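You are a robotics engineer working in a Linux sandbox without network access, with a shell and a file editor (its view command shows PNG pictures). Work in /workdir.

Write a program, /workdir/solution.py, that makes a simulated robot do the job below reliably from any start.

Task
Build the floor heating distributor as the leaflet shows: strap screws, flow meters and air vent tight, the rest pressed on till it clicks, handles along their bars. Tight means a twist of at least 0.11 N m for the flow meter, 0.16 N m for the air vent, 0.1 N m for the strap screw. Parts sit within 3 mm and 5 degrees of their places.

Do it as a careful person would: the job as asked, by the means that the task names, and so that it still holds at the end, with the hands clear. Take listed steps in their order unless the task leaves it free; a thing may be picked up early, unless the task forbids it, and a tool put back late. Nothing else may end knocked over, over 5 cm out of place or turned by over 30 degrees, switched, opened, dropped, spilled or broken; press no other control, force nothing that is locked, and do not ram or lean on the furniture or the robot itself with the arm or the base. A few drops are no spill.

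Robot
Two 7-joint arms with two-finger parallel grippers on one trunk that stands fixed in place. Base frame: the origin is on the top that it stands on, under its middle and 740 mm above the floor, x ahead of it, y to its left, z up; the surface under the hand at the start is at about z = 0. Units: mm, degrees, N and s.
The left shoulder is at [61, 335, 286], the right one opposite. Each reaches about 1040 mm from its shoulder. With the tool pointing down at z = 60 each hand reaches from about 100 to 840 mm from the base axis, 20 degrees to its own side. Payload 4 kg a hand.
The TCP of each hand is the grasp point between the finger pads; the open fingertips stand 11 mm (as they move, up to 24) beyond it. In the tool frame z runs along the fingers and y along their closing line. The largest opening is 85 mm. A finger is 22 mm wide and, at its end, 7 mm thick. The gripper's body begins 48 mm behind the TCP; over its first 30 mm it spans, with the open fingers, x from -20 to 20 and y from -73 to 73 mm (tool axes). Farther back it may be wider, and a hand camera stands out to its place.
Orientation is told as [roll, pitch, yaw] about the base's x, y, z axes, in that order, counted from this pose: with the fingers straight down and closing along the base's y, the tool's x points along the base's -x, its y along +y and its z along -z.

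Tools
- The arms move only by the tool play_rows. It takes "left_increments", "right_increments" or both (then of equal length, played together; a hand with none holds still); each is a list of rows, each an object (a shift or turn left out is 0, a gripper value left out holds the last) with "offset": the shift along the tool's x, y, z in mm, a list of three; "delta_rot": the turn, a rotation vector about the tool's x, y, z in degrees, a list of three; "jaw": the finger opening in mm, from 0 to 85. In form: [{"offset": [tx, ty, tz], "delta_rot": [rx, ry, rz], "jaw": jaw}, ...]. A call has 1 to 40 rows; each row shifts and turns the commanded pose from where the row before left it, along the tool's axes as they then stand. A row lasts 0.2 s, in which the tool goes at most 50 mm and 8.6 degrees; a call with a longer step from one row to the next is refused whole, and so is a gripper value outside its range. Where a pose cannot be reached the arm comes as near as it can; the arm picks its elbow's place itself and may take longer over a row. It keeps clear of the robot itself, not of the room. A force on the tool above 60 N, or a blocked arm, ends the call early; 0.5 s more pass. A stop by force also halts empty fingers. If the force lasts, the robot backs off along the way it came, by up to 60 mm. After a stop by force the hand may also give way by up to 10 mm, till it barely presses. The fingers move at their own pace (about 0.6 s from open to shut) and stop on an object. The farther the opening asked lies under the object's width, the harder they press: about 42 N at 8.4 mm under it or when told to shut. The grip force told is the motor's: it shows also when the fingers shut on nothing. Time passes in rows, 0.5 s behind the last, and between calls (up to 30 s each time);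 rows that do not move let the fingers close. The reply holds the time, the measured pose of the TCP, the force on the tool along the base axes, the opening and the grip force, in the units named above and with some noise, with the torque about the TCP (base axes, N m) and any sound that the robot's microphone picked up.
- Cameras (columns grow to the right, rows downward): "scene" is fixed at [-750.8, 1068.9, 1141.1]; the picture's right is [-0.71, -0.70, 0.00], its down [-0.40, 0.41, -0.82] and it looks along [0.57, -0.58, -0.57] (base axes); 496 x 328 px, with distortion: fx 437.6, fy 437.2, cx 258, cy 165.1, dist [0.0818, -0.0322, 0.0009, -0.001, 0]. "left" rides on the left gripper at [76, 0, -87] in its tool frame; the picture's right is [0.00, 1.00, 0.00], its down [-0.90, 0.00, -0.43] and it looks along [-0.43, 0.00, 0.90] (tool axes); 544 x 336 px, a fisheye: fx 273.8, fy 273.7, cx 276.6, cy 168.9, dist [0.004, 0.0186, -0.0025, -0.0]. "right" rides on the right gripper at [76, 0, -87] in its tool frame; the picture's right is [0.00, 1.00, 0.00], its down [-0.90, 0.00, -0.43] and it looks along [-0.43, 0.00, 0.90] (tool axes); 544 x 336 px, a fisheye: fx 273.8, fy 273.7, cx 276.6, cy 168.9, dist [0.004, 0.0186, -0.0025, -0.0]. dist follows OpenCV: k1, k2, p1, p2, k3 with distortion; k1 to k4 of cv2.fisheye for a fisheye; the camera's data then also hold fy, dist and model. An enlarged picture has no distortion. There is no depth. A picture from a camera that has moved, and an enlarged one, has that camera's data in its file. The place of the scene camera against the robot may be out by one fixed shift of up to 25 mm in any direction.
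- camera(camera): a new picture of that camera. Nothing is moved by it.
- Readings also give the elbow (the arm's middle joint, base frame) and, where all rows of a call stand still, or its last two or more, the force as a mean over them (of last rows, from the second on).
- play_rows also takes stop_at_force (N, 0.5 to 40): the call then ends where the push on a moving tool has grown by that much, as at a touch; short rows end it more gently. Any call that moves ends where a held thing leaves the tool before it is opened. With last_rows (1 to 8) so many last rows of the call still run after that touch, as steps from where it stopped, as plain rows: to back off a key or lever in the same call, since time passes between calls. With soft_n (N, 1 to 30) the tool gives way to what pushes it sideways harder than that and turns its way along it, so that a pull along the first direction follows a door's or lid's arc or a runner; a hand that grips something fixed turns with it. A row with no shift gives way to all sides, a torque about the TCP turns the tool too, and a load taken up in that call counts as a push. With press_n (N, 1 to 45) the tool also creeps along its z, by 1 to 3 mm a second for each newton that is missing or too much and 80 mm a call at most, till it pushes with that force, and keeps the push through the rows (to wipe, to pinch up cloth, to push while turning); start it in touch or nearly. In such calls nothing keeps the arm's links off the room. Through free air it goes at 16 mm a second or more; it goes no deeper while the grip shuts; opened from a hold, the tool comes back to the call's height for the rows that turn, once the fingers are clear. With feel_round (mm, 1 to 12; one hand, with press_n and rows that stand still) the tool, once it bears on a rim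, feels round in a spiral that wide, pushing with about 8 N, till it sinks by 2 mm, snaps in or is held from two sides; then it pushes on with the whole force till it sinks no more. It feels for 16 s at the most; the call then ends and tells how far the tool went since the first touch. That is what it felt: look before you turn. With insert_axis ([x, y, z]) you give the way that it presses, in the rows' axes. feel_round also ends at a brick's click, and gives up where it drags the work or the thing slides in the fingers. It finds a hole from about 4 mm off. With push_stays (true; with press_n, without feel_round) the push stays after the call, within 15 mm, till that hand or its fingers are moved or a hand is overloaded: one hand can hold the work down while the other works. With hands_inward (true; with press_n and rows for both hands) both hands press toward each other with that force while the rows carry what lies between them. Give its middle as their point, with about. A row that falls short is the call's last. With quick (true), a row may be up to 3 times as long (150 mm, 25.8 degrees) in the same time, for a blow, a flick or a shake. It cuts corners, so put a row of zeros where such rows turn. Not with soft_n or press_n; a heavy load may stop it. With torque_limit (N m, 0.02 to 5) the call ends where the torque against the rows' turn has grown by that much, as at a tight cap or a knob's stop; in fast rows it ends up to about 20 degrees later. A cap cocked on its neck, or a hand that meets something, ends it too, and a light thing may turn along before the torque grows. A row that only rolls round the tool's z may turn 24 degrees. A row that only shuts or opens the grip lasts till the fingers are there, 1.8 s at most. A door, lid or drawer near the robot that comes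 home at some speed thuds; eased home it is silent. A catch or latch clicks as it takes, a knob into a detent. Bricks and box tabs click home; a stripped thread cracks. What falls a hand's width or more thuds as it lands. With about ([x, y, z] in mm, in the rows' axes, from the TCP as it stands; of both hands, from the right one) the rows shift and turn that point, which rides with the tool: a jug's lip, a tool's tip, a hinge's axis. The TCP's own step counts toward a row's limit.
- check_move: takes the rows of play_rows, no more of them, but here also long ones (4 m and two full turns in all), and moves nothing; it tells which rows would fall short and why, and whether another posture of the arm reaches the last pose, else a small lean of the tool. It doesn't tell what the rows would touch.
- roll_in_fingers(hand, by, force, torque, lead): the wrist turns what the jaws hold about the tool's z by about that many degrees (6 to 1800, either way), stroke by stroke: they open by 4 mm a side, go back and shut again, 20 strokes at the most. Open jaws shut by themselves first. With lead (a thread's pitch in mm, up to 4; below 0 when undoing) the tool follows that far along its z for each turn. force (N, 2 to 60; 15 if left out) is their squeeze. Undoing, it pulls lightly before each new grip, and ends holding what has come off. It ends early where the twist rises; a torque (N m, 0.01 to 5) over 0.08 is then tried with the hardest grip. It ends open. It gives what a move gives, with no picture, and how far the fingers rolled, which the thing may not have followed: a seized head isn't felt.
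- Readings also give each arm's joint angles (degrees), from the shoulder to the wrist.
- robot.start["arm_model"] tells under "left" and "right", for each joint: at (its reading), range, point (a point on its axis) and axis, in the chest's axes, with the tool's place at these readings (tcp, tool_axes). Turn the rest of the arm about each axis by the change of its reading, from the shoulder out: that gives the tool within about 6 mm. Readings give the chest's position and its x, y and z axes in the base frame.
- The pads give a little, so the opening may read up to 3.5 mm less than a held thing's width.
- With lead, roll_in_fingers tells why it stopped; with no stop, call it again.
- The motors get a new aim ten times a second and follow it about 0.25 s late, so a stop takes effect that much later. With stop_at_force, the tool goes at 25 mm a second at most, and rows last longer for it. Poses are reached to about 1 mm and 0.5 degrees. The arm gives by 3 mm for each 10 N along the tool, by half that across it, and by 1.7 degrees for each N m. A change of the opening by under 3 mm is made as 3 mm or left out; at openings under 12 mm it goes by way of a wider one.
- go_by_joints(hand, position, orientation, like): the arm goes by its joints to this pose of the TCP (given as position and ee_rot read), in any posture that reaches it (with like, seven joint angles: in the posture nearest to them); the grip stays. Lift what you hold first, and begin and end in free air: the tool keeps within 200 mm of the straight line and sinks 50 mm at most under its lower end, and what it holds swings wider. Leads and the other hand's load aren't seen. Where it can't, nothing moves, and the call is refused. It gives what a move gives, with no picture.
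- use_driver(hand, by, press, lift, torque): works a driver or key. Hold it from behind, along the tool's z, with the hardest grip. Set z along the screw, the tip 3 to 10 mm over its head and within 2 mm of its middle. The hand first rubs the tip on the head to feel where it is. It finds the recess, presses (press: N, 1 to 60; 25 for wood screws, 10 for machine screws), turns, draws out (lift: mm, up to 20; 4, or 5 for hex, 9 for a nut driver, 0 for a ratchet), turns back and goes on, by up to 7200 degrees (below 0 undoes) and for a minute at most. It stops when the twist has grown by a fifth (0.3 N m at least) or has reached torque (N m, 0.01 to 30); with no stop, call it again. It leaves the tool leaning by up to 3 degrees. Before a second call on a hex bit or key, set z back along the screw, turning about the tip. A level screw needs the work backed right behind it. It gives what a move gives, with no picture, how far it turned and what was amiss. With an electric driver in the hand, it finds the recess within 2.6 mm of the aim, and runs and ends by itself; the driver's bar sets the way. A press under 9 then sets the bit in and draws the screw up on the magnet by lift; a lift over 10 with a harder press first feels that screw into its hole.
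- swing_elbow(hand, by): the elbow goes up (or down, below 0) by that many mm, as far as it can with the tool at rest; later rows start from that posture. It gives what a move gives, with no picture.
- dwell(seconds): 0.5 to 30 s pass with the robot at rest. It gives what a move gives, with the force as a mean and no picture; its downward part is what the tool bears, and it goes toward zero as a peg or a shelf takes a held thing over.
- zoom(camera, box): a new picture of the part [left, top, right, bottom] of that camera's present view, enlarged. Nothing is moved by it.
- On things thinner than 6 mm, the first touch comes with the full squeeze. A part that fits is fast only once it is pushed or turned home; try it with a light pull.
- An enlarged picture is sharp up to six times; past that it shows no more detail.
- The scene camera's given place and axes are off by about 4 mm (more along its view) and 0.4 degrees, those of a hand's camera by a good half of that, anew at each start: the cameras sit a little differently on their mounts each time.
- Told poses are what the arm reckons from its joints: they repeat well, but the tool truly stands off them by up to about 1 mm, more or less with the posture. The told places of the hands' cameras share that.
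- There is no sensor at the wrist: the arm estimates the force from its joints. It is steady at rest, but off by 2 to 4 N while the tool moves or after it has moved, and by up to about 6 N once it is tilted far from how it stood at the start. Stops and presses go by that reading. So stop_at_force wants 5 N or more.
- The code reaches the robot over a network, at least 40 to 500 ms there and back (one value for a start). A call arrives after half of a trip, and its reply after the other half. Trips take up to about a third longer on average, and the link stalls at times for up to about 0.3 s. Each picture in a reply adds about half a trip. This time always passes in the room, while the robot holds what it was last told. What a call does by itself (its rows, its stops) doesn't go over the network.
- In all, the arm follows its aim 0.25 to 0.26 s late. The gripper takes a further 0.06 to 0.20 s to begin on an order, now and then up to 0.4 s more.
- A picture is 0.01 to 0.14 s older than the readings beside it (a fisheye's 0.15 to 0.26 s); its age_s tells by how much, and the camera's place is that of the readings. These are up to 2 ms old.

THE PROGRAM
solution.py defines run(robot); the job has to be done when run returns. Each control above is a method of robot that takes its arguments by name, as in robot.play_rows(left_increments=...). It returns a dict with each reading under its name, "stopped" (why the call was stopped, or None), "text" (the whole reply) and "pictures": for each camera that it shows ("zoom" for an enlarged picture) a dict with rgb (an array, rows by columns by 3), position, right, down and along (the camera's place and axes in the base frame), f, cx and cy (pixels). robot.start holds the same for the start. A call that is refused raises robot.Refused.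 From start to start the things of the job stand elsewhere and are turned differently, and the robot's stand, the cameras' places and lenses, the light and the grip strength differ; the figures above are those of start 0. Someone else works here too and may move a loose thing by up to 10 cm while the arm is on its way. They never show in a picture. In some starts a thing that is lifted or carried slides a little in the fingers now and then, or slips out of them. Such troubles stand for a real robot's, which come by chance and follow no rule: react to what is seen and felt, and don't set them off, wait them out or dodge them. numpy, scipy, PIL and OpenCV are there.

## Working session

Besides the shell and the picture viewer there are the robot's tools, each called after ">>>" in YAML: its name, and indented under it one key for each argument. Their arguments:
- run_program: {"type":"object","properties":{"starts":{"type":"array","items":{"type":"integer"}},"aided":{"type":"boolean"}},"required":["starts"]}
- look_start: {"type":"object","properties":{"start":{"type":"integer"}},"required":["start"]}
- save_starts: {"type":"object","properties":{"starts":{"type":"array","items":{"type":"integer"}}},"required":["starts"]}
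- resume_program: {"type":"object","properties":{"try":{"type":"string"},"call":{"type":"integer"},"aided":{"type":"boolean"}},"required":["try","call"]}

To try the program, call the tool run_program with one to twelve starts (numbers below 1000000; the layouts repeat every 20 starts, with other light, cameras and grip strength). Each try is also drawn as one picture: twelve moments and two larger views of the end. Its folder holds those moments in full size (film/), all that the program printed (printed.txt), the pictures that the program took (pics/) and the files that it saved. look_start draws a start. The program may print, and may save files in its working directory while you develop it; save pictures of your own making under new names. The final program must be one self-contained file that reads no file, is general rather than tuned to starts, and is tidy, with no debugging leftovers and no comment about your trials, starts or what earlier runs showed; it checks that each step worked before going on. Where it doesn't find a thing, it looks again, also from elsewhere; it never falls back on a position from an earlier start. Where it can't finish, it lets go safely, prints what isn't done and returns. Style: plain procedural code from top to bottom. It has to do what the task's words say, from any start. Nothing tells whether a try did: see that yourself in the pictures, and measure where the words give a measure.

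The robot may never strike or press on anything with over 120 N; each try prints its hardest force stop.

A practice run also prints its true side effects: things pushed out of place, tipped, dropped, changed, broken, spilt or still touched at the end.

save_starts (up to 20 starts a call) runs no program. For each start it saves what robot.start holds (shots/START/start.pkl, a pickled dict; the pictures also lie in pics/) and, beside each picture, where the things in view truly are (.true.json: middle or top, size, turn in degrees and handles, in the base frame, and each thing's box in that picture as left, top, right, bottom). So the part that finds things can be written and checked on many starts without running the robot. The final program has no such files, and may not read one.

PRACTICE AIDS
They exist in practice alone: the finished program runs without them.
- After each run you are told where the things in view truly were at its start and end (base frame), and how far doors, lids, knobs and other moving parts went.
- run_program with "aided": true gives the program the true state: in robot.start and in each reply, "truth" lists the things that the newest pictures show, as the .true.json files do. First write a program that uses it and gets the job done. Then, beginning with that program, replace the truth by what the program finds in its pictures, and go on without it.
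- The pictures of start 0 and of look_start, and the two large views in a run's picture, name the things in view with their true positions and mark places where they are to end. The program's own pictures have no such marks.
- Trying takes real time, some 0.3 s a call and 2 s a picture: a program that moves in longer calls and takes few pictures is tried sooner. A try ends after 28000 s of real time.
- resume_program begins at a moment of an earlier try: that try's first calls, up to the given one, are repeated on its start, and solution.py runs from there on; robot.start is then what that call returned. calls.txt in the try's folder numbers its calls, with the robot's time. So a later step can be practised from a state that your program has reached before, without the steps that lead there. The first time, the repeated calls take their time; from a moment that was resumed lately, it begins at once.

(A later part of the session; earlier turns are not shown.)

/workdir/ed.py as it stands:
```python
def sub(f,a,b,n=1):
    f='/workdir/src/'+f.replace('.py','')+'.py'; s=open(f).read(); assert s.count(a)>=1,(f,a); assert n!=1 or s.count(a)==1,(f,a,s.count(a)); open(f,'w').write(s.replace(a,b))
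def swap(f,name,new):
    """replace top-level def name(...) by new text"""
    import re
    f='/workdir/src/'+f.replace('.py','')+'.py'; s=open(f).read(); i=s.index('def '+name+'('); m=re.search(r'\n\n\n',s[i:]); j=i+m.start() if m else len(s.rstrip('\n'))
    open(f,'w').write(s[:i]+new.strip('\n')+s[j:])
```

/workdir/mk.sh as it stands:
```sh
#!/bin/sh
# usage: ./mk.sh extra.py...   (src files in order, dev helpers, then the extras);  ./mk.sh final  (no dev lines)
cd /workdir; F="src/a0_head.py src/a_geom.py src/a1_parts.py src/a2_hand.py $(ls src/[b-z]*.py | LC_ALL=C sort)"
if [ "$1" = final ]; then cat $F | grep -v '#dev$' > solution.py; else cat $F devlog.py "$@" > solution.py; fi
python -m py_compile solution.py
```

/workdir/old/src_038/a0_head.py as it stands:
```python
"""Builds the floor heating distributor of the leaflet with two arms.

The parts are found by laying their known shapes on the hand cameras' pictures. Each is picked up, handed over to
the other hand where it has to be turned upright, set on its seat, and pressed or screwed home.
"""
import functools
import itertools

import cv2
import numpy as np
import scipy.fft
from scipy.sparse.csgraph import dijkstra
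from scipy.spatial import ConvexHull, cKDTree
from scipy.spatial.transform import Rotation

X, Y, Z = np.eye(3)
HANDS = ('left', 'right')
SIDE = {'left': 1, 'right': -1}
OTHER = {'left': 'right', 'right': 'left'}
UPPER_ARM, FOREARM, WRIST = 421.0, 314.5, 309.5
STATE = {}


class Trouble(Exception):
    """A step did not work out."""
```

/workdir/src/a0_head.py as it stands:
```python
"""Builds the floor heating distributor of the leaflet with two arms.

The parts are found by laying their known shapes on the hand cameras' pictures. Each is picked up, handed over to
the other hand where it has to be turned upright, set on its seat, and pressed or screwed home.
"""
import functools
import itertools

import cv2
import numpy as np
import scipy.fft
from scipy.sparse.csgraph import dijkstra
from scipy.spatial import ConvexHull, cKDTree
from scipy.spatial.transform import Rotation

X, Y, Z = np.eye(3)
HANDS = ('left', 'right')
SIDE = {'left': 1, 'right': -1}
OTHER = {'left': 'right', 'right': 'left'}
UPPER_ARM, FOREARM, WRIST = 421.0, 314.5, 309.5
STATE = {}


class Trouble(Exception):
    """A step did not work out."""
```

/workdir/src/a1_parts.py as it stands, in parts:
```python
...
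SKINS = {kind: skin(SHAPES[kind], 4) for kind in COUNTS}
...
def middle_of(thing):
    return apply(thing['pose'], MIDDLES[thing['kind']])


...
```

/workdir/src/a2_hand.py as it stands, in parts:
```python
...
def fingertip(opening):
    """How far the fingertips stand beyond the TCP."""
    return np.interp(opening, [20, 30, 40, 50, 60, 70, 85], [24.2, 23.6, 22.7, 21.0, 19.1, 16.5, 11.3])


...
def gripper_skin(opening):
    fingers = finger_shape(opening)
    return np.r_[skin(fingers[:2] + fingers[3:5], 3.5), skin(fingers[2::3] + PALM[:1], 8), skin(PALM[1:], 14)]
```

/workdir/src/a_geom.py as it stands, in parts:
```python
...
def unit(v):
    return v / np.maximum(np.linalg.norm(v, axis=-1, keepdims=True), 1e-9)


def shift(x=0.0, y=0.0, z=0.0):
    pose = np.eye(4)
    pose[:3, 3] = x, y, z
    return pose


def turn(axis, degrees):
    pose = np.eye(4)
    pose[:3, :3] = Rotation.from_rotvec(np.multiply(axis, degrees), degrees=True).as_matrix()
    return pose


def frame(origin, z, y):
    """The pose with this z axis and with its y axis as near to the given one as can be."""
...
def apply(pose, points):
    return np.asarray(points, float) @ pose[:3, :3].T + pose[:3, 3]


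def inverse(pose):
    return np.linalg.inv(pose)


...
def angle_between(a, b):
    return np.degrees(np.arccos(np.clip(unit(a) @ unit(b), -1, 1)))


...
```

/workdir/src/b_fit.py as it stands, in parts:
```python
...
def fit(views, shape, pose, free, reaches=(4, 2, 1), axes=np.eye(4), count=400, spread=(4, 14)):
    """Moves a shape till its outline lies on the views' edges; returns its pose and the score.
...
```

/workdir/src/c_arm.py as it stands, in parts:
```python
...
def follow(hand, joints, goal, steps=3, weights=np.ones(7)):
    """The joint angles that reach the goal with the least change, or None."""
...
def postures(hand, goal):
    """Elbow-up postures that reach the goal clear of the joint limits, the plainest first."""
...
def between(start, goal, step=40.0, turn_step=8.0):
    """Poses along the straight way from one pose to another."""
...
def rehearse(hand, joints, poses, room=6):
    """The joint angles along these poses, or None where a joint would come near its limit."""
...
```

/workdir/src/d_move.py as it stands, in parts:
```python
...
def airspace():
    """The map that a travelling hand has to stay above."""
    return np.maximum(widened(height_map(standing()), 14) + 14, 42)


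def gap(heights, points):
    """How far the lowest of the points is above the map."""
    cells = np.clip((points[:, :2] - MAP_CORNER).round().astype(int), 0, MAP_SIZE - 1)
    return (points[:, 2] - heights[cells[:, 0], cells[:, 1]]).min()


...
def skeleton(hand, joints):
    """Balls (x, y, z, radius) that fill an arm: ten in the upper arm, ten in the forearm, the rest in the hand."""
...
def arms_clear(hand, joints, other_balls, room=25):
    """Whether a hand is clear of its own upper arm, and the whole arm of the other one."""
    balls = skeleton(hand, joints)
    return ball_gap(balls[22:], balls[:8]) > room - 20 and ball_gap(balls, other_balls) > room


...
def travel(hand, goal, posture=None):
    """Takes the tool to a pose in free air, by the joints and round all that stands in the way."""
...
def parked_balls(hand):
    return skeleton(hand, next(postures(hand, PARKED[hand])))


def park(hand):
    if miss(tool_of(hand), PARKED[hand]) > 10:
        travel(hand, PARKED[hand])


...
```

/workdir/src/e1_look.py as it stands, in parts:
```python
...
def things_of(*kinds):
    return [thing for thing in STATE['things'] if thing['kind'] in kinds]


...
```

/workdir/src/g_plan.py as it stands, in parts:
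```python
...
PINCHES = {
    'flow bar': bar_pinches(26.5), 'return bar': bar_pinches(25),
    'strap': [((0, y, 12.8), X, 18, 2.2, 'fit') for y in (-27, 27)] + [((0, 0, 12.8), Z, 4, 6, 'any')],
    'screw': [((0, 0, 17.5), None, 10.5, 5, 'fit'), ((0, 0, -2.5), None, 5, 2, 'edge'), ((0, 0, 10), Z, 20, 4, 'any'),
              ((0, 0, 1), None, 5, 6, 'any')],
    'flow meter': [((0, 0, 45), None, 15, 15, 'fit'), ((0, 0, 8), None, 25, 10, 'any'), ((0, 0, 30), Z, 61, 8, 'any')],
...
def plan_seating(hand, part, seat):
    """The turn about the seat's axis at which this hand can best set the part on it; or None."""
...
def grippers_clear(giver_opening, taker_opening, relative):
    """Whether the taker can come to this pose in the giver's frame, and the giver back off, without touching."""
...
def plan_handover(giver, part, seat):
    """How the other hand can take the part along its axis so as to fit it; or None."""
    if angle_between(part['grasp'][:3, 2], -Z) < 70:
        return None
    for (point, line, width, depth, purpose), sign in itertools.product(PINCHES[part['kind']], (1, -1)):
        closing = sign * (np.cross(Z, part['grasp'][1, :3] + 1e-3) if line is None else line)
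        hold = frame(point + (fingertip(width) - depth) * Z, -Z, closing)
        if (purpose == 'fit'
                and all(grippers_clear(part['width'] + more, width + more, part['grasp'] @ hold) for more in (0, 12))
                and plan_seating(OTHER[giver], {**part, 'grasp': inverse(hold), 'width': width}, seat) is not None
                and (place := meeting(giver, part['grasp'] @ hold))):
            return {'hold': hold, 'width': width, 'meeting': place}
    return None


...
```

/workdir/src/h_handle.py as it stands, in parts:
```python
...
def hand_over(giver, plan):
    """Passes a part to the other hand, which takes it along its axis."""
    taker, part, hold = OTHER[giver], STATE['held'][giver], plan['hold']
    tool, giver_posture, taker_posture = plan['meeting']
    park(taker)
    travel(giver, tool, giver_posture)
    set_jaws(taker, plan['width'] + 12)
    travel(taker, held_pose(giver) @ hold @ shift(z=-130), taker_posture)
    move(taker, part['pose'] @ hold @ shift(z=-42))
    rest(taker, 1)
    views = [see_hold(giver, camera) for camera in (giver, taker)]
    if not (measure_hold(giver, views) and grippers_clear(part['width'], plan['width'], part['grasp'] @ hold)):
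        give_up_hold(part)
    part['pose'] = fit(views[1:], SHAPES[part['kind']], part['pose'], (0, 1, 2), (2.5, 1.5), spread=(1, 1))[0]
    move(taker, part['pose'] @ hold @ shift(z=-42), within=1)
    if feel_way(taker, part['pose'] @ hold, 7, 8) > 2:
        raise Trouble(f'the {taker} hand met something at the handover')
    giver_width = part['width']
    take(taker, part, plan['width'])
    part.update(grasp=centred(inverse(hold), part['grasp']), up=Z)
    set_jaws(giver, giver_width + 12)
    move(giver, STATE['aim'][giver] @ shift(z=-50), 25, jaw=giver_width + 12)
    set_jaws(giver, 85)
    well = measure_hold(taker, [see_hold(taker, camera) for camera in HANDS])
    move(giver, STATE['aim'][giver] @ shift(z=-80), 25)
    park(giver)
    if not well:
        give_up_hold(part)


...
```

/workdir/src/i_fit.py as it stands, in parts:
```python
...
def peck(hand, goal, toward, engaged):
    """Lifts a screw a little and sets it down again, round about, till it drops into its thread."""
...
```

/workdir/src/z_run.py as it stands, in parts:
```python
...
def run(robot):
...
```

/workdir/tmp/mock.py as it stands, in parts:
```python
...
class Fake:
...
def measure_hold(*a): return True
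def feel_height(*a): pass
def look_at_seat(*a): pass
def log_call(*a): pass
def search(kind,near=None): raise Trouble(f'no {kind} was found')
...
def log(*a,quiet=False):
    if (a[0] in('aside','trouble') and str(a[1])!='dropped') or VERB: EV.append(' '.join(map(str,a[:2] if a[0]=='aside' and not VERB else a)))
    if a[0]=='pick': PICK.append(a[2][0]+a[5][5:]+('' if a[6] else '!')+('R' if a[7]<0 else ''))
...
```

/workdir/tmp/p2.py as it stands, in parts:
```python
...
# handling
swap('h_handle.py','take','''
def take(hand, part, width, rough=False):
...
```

```bash
cd /workdir; cat > tmp/e.py <<'EOF'
from ed import *
swap('g_plan','meeting','''
def meeting_spots(part):
    """Where the hands may meet, best first: low beside the plate, where a part that slips is found again."""
    plate = things_of('plate')[0]['pose']
    spots = [apply(plate, [x, side * y, 125]) for x in (10, 70) for y in (335, 395) for side in (1, -1)]
    spots.sort(key=lambda spot: np.linalg.norm(spot - middle_of(part)) + 2 * abs(spot[1]))
    return spots[:4] + [(340, 0, 240), (390, 0, 280)]


def meeting(giver, part, hold):
    """Where the giver's tool goes for a handover, and the postures of both arms; or None."""
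    taker, relative, heights = OTHER[giver], part['grasp'] @ hold, airspace()
    apart = SIDE[giver] * (relative[:3, 2] - Z)
    up = -(relative[:3, 2] + Z) + 0.05 * X
    local = frame(apply(relative, [0, 0, 20]) / 2, up - unit(apart) * (up @ unit(apart)), apart)
    points = [apply(pose @ shift(z=-back), gripper_skin(85)) for pose in (np.eye(4), relative) for back in (0, 130)]
    points = np.concatenate(points + [apply(part['grasp'], SKINS[part['kind']])])
    for spot, yaw in itertools.product(meeting_spots(part), (0, 25, -25)):
        tool = shift(*spot) @ turn(Z, yaw) @ inverse(local)
        far = tool @ relative @ shift(z=-130)
        if gap(heights, apply(tool, points)) < 8:
            continue
        first = next((q for q in itertools.islice(postures(giver, tool), 3)
                      if rehearse(giver, q, between(tool, tool @ shift(z=-130)))), None)
        second = next((q for q in itertools.islice(postures(taker, far), 3)
                       if rehearse(taker, q, between(far, tool @ relative))), None)
        if first is None or second is None:
            continue
        near = follow(taker, second, tool @ relative, 8)
        if (near is not None and arms_clear(taker, second, skeleton(giver, first), 30)
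                and arms_clear(giver, first, parked_balls(taker), 28) and arms_clear(taker, near, parked_balls(giver), 28)):
            return tool, first, second
    return None
''')
sub('g_plan',"(place := meeting(giver, part['grasp'] @ hold))","(place := meeting(giver, part, hold))")
sub('h_handle',"    park(taker)\n    travel(giver, tool, giver_posture)","    log('handover', part['kind'], tool[:3, 3].round())  #dev\n    park(taker)\n    travel(giver, tool, giver_posture)")
EOF
python tmp/e.py && ./mk.sh && cat dv2.py | head -30; (V=1 timeout 560 python tmp/mock.py 0 | grep -v '^done' | cut -c1-200) & (timeout 560 python tmp/mock.py 2 5 7| cut -c1-400); wait
```

```text
import pickle,glob,re,os,sys,time,json
os.chdir('/workdir')
for f in ['src/a0_head.py','src/a_geom.py','src/a1_parts.py','src/a2_hand.py']+sorted(glob.glob('src/[b-z]*.py')): exec(compile(open(f).read(),f,'exec'))
def views_of(run,name='small'):
    vs=pickle.load(open(f'{run}/{name}.pkl','rb'))
    for v in vs:
        h,w=v['rgb'].shape[:2]; v['free']=np.unpackbits(v['free'])[:h*w].reshape(h,w)
    return vs
def photo_mosaic(vs,z=10,s=1.0,box=(-70,760,-790,790)):
    xs=np.arange(box[1],box[0],-1/s); ys=np.arange(box[3],box[2],-1/s); P=np.dstack([*np.meshgrid(xs,ys,indexing='ij'),np.full((len(xs),len(ys)),z)])
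    out=np.zeros(P.shape,np.uint8); best=np.full(P.shape[:2],1e9)
    for v in vs:
        u=project(v,P).astype(np.float32); c=on_plane(v,[272,272],z)[0]
        d=np.abs(P[...,:2]-c[:2]).max(2)+1e3*(cv2.remap(v['free'],u,None,1)<0.99); m=d<best
        out[m]=cv2.remap(v['rgb'],u,None,1)[m]; best[m]=d[m]
    return out[:,:,::-1].copy()
def overlay(view,items,s=1,gain=1.1,colour=(0,255,0)):
    im=cv2.resize(np.clip(view['rgb'][:,:,::-1]*gain,0,255).astype(np.uint8),None,fx=s,fy=s)
    for shape,pose in items:
        eye=apply(inverse(pose),view['pose'][:3,3]); sc=view['f']/np.linalg.norm(eye)
        P,_=outline(shape,eye,3/sc/s)
        for u in project(view,apply(pose,P)):
            x,y=((u+0.5)*s-0.5).round().astype(int)
            if 0<=x<im.shape[1] and 0<=y<im.shape[0]: im[y,x]=colour
    return im
def sheet(ims,cols,out):
    H=max(i.shape[0] for i in ims);W=max(i.shape[1] for i in ims); M=np.zeros((-(-len(ims)//cols)*H,cols*W,3),np.uint8)
    for k,i in enumerate(ims): M[k//cols*H:k//cols*H+i.shape[0],k%cols*W:k%cols*W+i.shape[1]]=i
    cv2.imwrite(out,M)
RUNS={int(d.split('start')[1])%20:d for d in sorted(glob.glob('runs/03[123]_start*')) if os.path.exists(d+'/small.pkl')}
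0 t 1057 calls 645 cpu 51 | r0 r0 r0 l0 l0! l0! r0! r0! l0! l0! r0! l0! l0! l0! l0! r0! r0! r0! r0! r0! r0! r0! r0! r0! r0! l0! l0! l0! l0! l0! l0! r15! r0! r0! | stopping, since the screw could not b
     pick flow bar right [175.  99.  36.] cost 0.1 tilt 0 True 0
  grip right 34.0 of 34
  down flow bar [-0. -0. -3.]
  top flow bar -4.0 force 45 snapped False
pick return bar right [ 346. -275.   42.] cost 0.1 tilt 0 True 0
  grip right 34.0 of 34
  down return bar [-0. -0. -3.]
  top return bar -4.0 force 45 snapped False
pick strap right [ 481. -116.    7.] cost 0.2 tilt 0 True 0
  grip right 18.0 of 18
  hook -5.0 [0, 0, 0] [  1.6 -64.7   3. ]
  down strap [-0. -0. -3.]
  top strap -4.0 force 45 snapped False
pick strap left [430. 119.   9.] cost 0.0 tilt 0 True 0
  grip left 18.0 of 18
  hook -5.0 [0, 0, 0] [  1.6 -64.7   3. ]
  down strap [-0.  0. -3.]
  top strap -4.0 force 45 snapped False
pick screw left [484. 308.   5.] cost 1.1 tilt 0 False 1
  grip left 5.0 of 5
aside screw [340. 248.  25.]
pick screw left [340. 260.   5.] cost 0.5 tilt 0 False 0
  grip left 10.5 of 10.5
aside screw [167.  60.  25.]
pick screw right [160.  60.   5.] cost 0.2 tilt 0 False 0
  grip right 10.5 of 10.5
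aside screw [166. -16.  25.]
pick screw right [160. -20.   5.] cost 0.1 tilt 0 False 0
  grip right 10.5 of 10.5
aside screw [164. -94.  30.]
pick screw left [ 160. -100.    5.] cost 0.1 tilt 0 False 0
  grip left 10.5 of 10.5
aside screw [154. -16.  25.]
pick screw left [160. -20.   5.] cost 0.1 tilt 0 False 0
  grip left 10.5 of 10.5
aside screw [167.  60.  25.]
pick screw right [160.  60.   5.] cost 0.2 tilt 0 False 0
  grip right 10.5 of 10.5
aside screw [420. 267.  25.]
pick screw left [420. 260.   5.] cost 0.2 tilt 0 False 0
  grip left 10.5 of 10.5
aside screw [373. 320.  25.]
pick screw left [380. 320.   5.] cost 0.0 tilt 0 False 0
  grip left 10.5 of 10.5
aside screw [474. 104.  33.]
pick screw left [480. 100.   5.] cost 0.0 tilt 0 False 0
  grip left 10.5 of 10.5
aside screw [474.  24.  33.]
pick screw left [480.  20.   5.] cost 0.0 tilt 0 False 0
  grip left 10.5 of 10.5
aside screw [474. -56.  33.]
pick screw right [480. -60.   5.] cost 0.2 tilt 0 False 0
  grip right 10.5 of 10.5
aside screw [ 474. -144.   33.]
pick screw right [ 480. -140.    5.] cost 0.0 tilt 0 False 0
  grip right 10.5 of 10.5
aside screw [ 476. -226.   27.]
pick screw right [ 480. -220.    5.] cost 0.1 tilt 0 False 0
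  grip right 10.5 of 10.5
aside screw [ 493. -360.   25.]
pick screw right [ 500. -360.    5.] cost 0.0 tilt 0 False 0
  grip right 10.5 of 10.5
aside screw [ 380. -427.   25.]
pick screw right [ 380. -420.    5.] cost 0.2 tilt 0 False 0
  grip right 10.5 of 10.5
aside screw [ 587. -360.   25.]
pick screw right [ 580. -360.    5.] cost 0.0 tilt 0 False 0
  grip right 10.5 of 10.5
aside screw [ 547. -420.   25.]
pick screw right [ 540. -420.    5.] cost 0.0 tilt 0 False 0
  grip right 10.5 of 10.5
aside screw [ 540. -307.   28.]
pick screw right [ 540. -300.    5.] cost 0.2 tilt 0 False 0
  grip right 10.5 of 10.5
aside screw [474. -64.  33.]
pick screw right [480. -60.   5.] cost 0.0 tilt 0 False 0
  grip right 10.5 of 10.5
aside screw [474.  16.  33.]
pick screw right [480.  20.   5.] cost 0.0 tilt 0 False 0
  grip right 10.5 of 10.5
aside screw [476.  94.  26.]
pick screw left [480. 100.   5.] cost 0.2 tilt 0 False 0
  grip left 10.5 of 10.5
aside screw [567. 260.  25.]
pick screw left [560. 260.   5.] cost 0.0 tilt 0 False 0
  grip left 10.5 of 10.5
aside screw [507. 300.  34.]
pick screw left [500. 300.   5.] cost 0.0 tilt 0 False 0
  grip left 10.5 of 10.5
aside screw [346. 256.  25.]
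pick screw left [340. 260.   5.] cost 0.0 tilt 0 False 0
  grip left 10.5 of 10.5
aside screw [427. 260.  35.]
pick screw left [420. 260.   5.] cost 0.0 tilt 0 False 0
  grip left 10.5 of 10.5
aside screw [387. 320.  25.]
pick screw left [380. 320.   5.] cost 0.0 tilt 0 False 0
  grip left 10.5 of 10.5
aside screw [540. 353.  25.]
pick screw right [208. 395.   5.] cost 3.7 tilt 15 False 0
  grip right 10.5 of 10.5
aside screw [151.  55.  37.]
pick screw right [160.  60.   5.] cost 0.1 tilt 0 False 0
  grip right 10.5 of 10.5
aside screw [154. -24.  25.]
pick screw right [160. -20.   5.] cost 0.1 tilt 0 False 0
  grip right 10.5 of 10.5
aside screw [156. -94.  25.]
endTraceback (most recent call last):
  File "/workdir/tmp/mock.py", line 73, in <module>
    with contextlib.redirect_stdout(out): run(R)
                                          ~~~^^^
  File "src/z_run.py", line 118, in run
    install(seat)
    ~~~~~~~^^^^^^
  File "src/z_run.py", line 83, in install
    advance(seat)
    ~~~~~~~^^^^^^
  File "src/z_run.py", line 73, in advance
    hand_over(hand, plan)
    ~~~~~~~~~^^^^^^^^^^^^
  File "src/h_handle.py", line 260, in hand_over
    part['pose'] = fit(views[1:], SHAPES[part['kind']], part['pose'], (0, 1, 2), (2.5, 1.5), spread=(1, 1))[0]
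                   ~~~^^^^^^^^^^^^^^^^^^^^^^^^^^^^^^^^^^^^^^^^^^^^^^^^^^^^^^^^^^^^^^^^^^^^^^^^^^^^^^^^^^^^^
  File "src/b_fit.py", line 135, in fit
    found = search_all(reach)
  File "src/b_fit.py", line 128, in search_all
    return [edge_search(view, shape, shift(*view['pose'][:3, :2] @ aside) @ pose, reach, count)
                                            ~~~~^^^^^^^^
KeyError: 'pose'
```

```bash
cd /workdir; python - <<'EOF'
s=open('tmp/mock.py').read()
s=s.replace("def feel_height(*a): pass","def feel_height(*a): pass\ndef fit(views,shape,pose,*a,**k): return pose,0.9\ndef peck(*a): return 0")
open('tmp/mock.py','w').write(s)
EOF
cat > tmp/dbg.py <<'EOF'
s=open('/workdir/tmp/mock.py').read().split("for K in map")[0]
exec(s)
_ph=plan_handover
def plan_handover(giver,part,seat):
    r=_ph(giver,part,seat)
    if r is None and part['kind']=='screw':
        point,line,width,depth,_=PINCHES['screw'][0]
        for sign in (1,-1):
            closing = sign * (np.cross(Z, part['grasp'][1, :3] + 1e-3) if line is None else line)
            hold = frame(point + (fingertip(width) - depth) * Z, -Z, closing)
            print(giver,part['width'],round(angle_between(part['grasp'][:3, 2], -Z)),[grippers_clear(part['width'] + more, width + more, part['grasp'] @ hold) for more in (0, 12)],plan_seating(OTHER[giver], {**part, 'grasp': inverse(hold), 'width': width}, seat), meeting(giver,part,hold) is not None)
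        N[0]+=1
        if N[0]>4: sys.exit()
    return r
N=[0];EV=[];PICK=[];K=0;rng=np.random.default_rng(0); run(Fake(0))
EOF
python tmp/dbg.py; diff old/src_038/g_plan.py src/g_plan.py | head -70
```

```text
left 5 79 [True, False] 45 True
left 5 79 [True, False] 225 True
left 5 79 [True, False] 225 True
left 5 79 [True, False] 45 True
left 5 79 [True, False] 45 True
left 5 79 [True, False] 225 True
left 5 79 [True, False] 225 True
left 5 79 [True, False] 45 True
left 5 79 [True, False] 45 True
left 5 79 [True, False] 225 True
15c15,16
<     'screw': [((0, 0, 17.5), None, 10.5, 3, 'fit'), ((0, 0, -2.5), None, 5, 2, 'edge'), ((0, 0, 10), Z, 20, 4, 'any')],
---
>     'screw': [((0, 0, 17.5), None, 10.5, 5, 'fit'), ((0, 0, -2.5), None, 5, 2, 'edge'), ((0, 0, 10), Z, 20, 4, 'any'),
>               ((0, 0, 1), None, 5, 6, 'any')],
56a58
>         inward = unit(middle_of(part) - apply(pose, point)) * (purpose == 'edge')
60c62
<             if abs(closing[2]) < 0.72:
---
>             if abs(closing[2]) < 0.72 and inward[2] > -0.6:
65c67
<                        'cost': abs(pitch) / 12 + number / 10 + 3 * abs(closing[2]),
---
>                        'cost': abs(pitch) / 12 + number / 10 + 3 * abs(closing[2]) + 2 * (inward @ tool[:3, 0] < 0),
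122c124,125
<     tools = {spin: place_of(seat) @ turn(Z, spin) @ inverse(part['grasp']) for spin in range(0, 360, SPINS[part['kind']])}
---
>     place = shift(z=SEATING[part['kind']][0] * (part['kind'] in TIGHT)) @ place_of(seat)
>     tools = {spin: place @ turn(Z, spin) @ inverse(part['grasp']) for spin in range(0, 360, SPINS[part['kind']])}
140c143,151
< def meeting(giver, relative):
---
> def meeting_spots(part):
>     """Where the hands may meet, best first: low beside the plate, where a part that slips is found again."""
>     plate = things_of('plate')[0]['pose']
>     spots = [apply(plate, [x, side * y, 125]) for x in (10, 70) for y in (335, 395) for side in (1, -1)]
>     spots.sort(key=lambda spot: np.linalg.norm(spot - middle_of(part)) + 2 * abs(spot[1]))
>     return spots[:4] + [(340, 0, 240), (390, 0, 280)]
> 
> 
> def meeting(giver, part, hold):
141a153
>     taker, relative, heights = OTHER[giver], part['grasp'] @ hold, airspace()
145c157,159
<     for spot, yaw in itertools.product(((340, 0, 240), (390, 0, 280)), (0, 25, -25)):
---
>     points = [apply(pose @ shift(z=-back), gripper_skin(85)) for pose in (np.eye(4), relative) for back in (0, 130)]
>     points = np.concatenate(points + [apply(part['grasp'], SKINS[part['kind']])])
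>     for spot, yaw in itertools.product(meeting_spots(part), (0, 25, -25)):
147a162,163
>         if gap(heights, apply(tool, points)) < 8:
>             continue
150,152c166,172
<         second = next((q for q in itertools.islice(postures(OTHER[giver], far), 3)
<                        if rehearse(OTHER[giver], q, between(far, tool @ relative))), None)
<         if first is not None and second is not None and arms_clear(OTHER[giver], second, skeleton(giver, first), 30):
---
>         second = next((q for q in itertools.islice(postures(taker, far), 3)
>                        if rehearse(taker, q, between(far, tool @ relative))), None)
>         if first is None or second is None:
>             continue
>         near = follow(taker, second, tool @ relative, 8)
>         if (near is not None and arms_clear(taker, second, skeleton(giver, first), 30)
>                 and arms_clear(giver, first, parked_balls(taker), 28) and arms_clear(taker, near, parked_balls(giver), 28)):
167c187
<                 and (place := meeting(giver, part['grasp'] @ hold))):
---
>                 and (place := meeting(giver, part, hold))):
```

```bash
cd /workdir; cat > tmp/e.py <<'EOF'
from ed import *
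sub('g_plan',"((0, 0, 17.5), None, 10.5, 5, 'fit'), ((0, 0, -2.5), None, 5, 2, 'edge')","((0, 0, 17.5), None, 10.5, 4.4, 'fit'), ((0, 0, -3), None, 5, 2, 'edge')")
EOF
python tmp/e.py && ./mk.sh; (V=1 timeout 560 python tmp/mock.py 0 | grep  'handover\|aside\|trouble\|cpu' | cut -c1-300; timeout 400 python tmp/mock.py 1 3 4 | cut -c1-400) & (timeout 560 python tmp/mock.py 2 5 7 6 8| cut -c1-400); wait
```

```text
0 t 1786 calls 751 cpu 35 | r0 r0 r0 l0 l0 r15! l0 r0 l0 l15 l0 l0 l0 r0 r0 r0 r0 l0 r15! l0 l0 | the distributor is built 
handover screw [389. 307. 126.]
aside screw [151.  55.  37.]
handover screw [329. 307. 126.]
handover flow meter [329. 278. 121.]
handover flow meter [329. 308. 121.]
handover flow meter [329. 310. 122.]
handover actuator [ 388. -381.  132.]
handover actuator [ 328. -387.  122.]
handover actuator [ 328. -381.  132.]
handover air vent [389. 297. 132.]
1 t 1916 calls 815 cpu 37 | l42 l0 l0 l0 l0!R r0 l0 l0! r0 l30 l0 l0 l0 l0 r0 r0 r30 l0 l0 l0 l0! r0 l0 | the distributor is built 
     aside screw; aside flow meter; aside blue handle
3 t 1757 calls 737 cpu 32 | l0 r0 r0 l0 l0 l0 l0 l0 l0 l0 l15! l0 l0! r0 l0 l0 l0 l42 l0 l0 l15! | the distributor is built 
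     aside actuator
4 t 1890 calls 816 cpu 37 | l25 r0 l0 r0 l0 l25!R l0 r30! l0 l0 l0 r0 l0 l30! l0 l0 l0 r0 l0 l0 l0 l0! r0 l0 | the distributor is built 
     aside screw; aside flow meter; aside lock ring; aside blue handle
2 t 1905 calls 812 cpu 42 | r0 l0 r0 l0 l0 l0 l15! r0!R l0 l0 l0 r0 l0 l0 l0 r0 r0 l15! l0 l0 r30! r0 r0 | the distributor is built 
     aside flow meter; aside flow meter; aside blue handle
5 t 1788 calls 755 cpu 34 | l0 r0 r0 l0 l0 l0 r0 l0 l0 r0 r0 l0 l0 r52 r0 r0! l0 r15 r0 r15! r0 | the distributor is built 
     aside thermometer
7 t 1767 calls 750 cpu 39 | l0 r0 r0 l0 l0 r0 l0 r0 l0 l0 l0 l0 l0 r0 r0 r30! r0 r15 l0! r0 r0 r0 | the distributor is built 
     aside thermometer; aside cap
6 t 1838 calls 790 cpu 37 | r0 l15 l15! l0 l0 l0 l0 r15! l0! l0 r0 l0 l30! l0 l0 l0 r30 l0 r0 r0 l0 l0 r0 l0 | the distributor is built 
     aside strap; aside flow meter; aside flow meter; aside lock ring
8 t 1848 calls 772 cpu 59 | r0 r0 r0 r0 r0 l0 r0! r0 l0 l0 l0 r15! l0 r30 r0 r0 r0! l0 r0 l0 r0 l15! | the distributor is built 
     aside flow meter; aside thermometer
```

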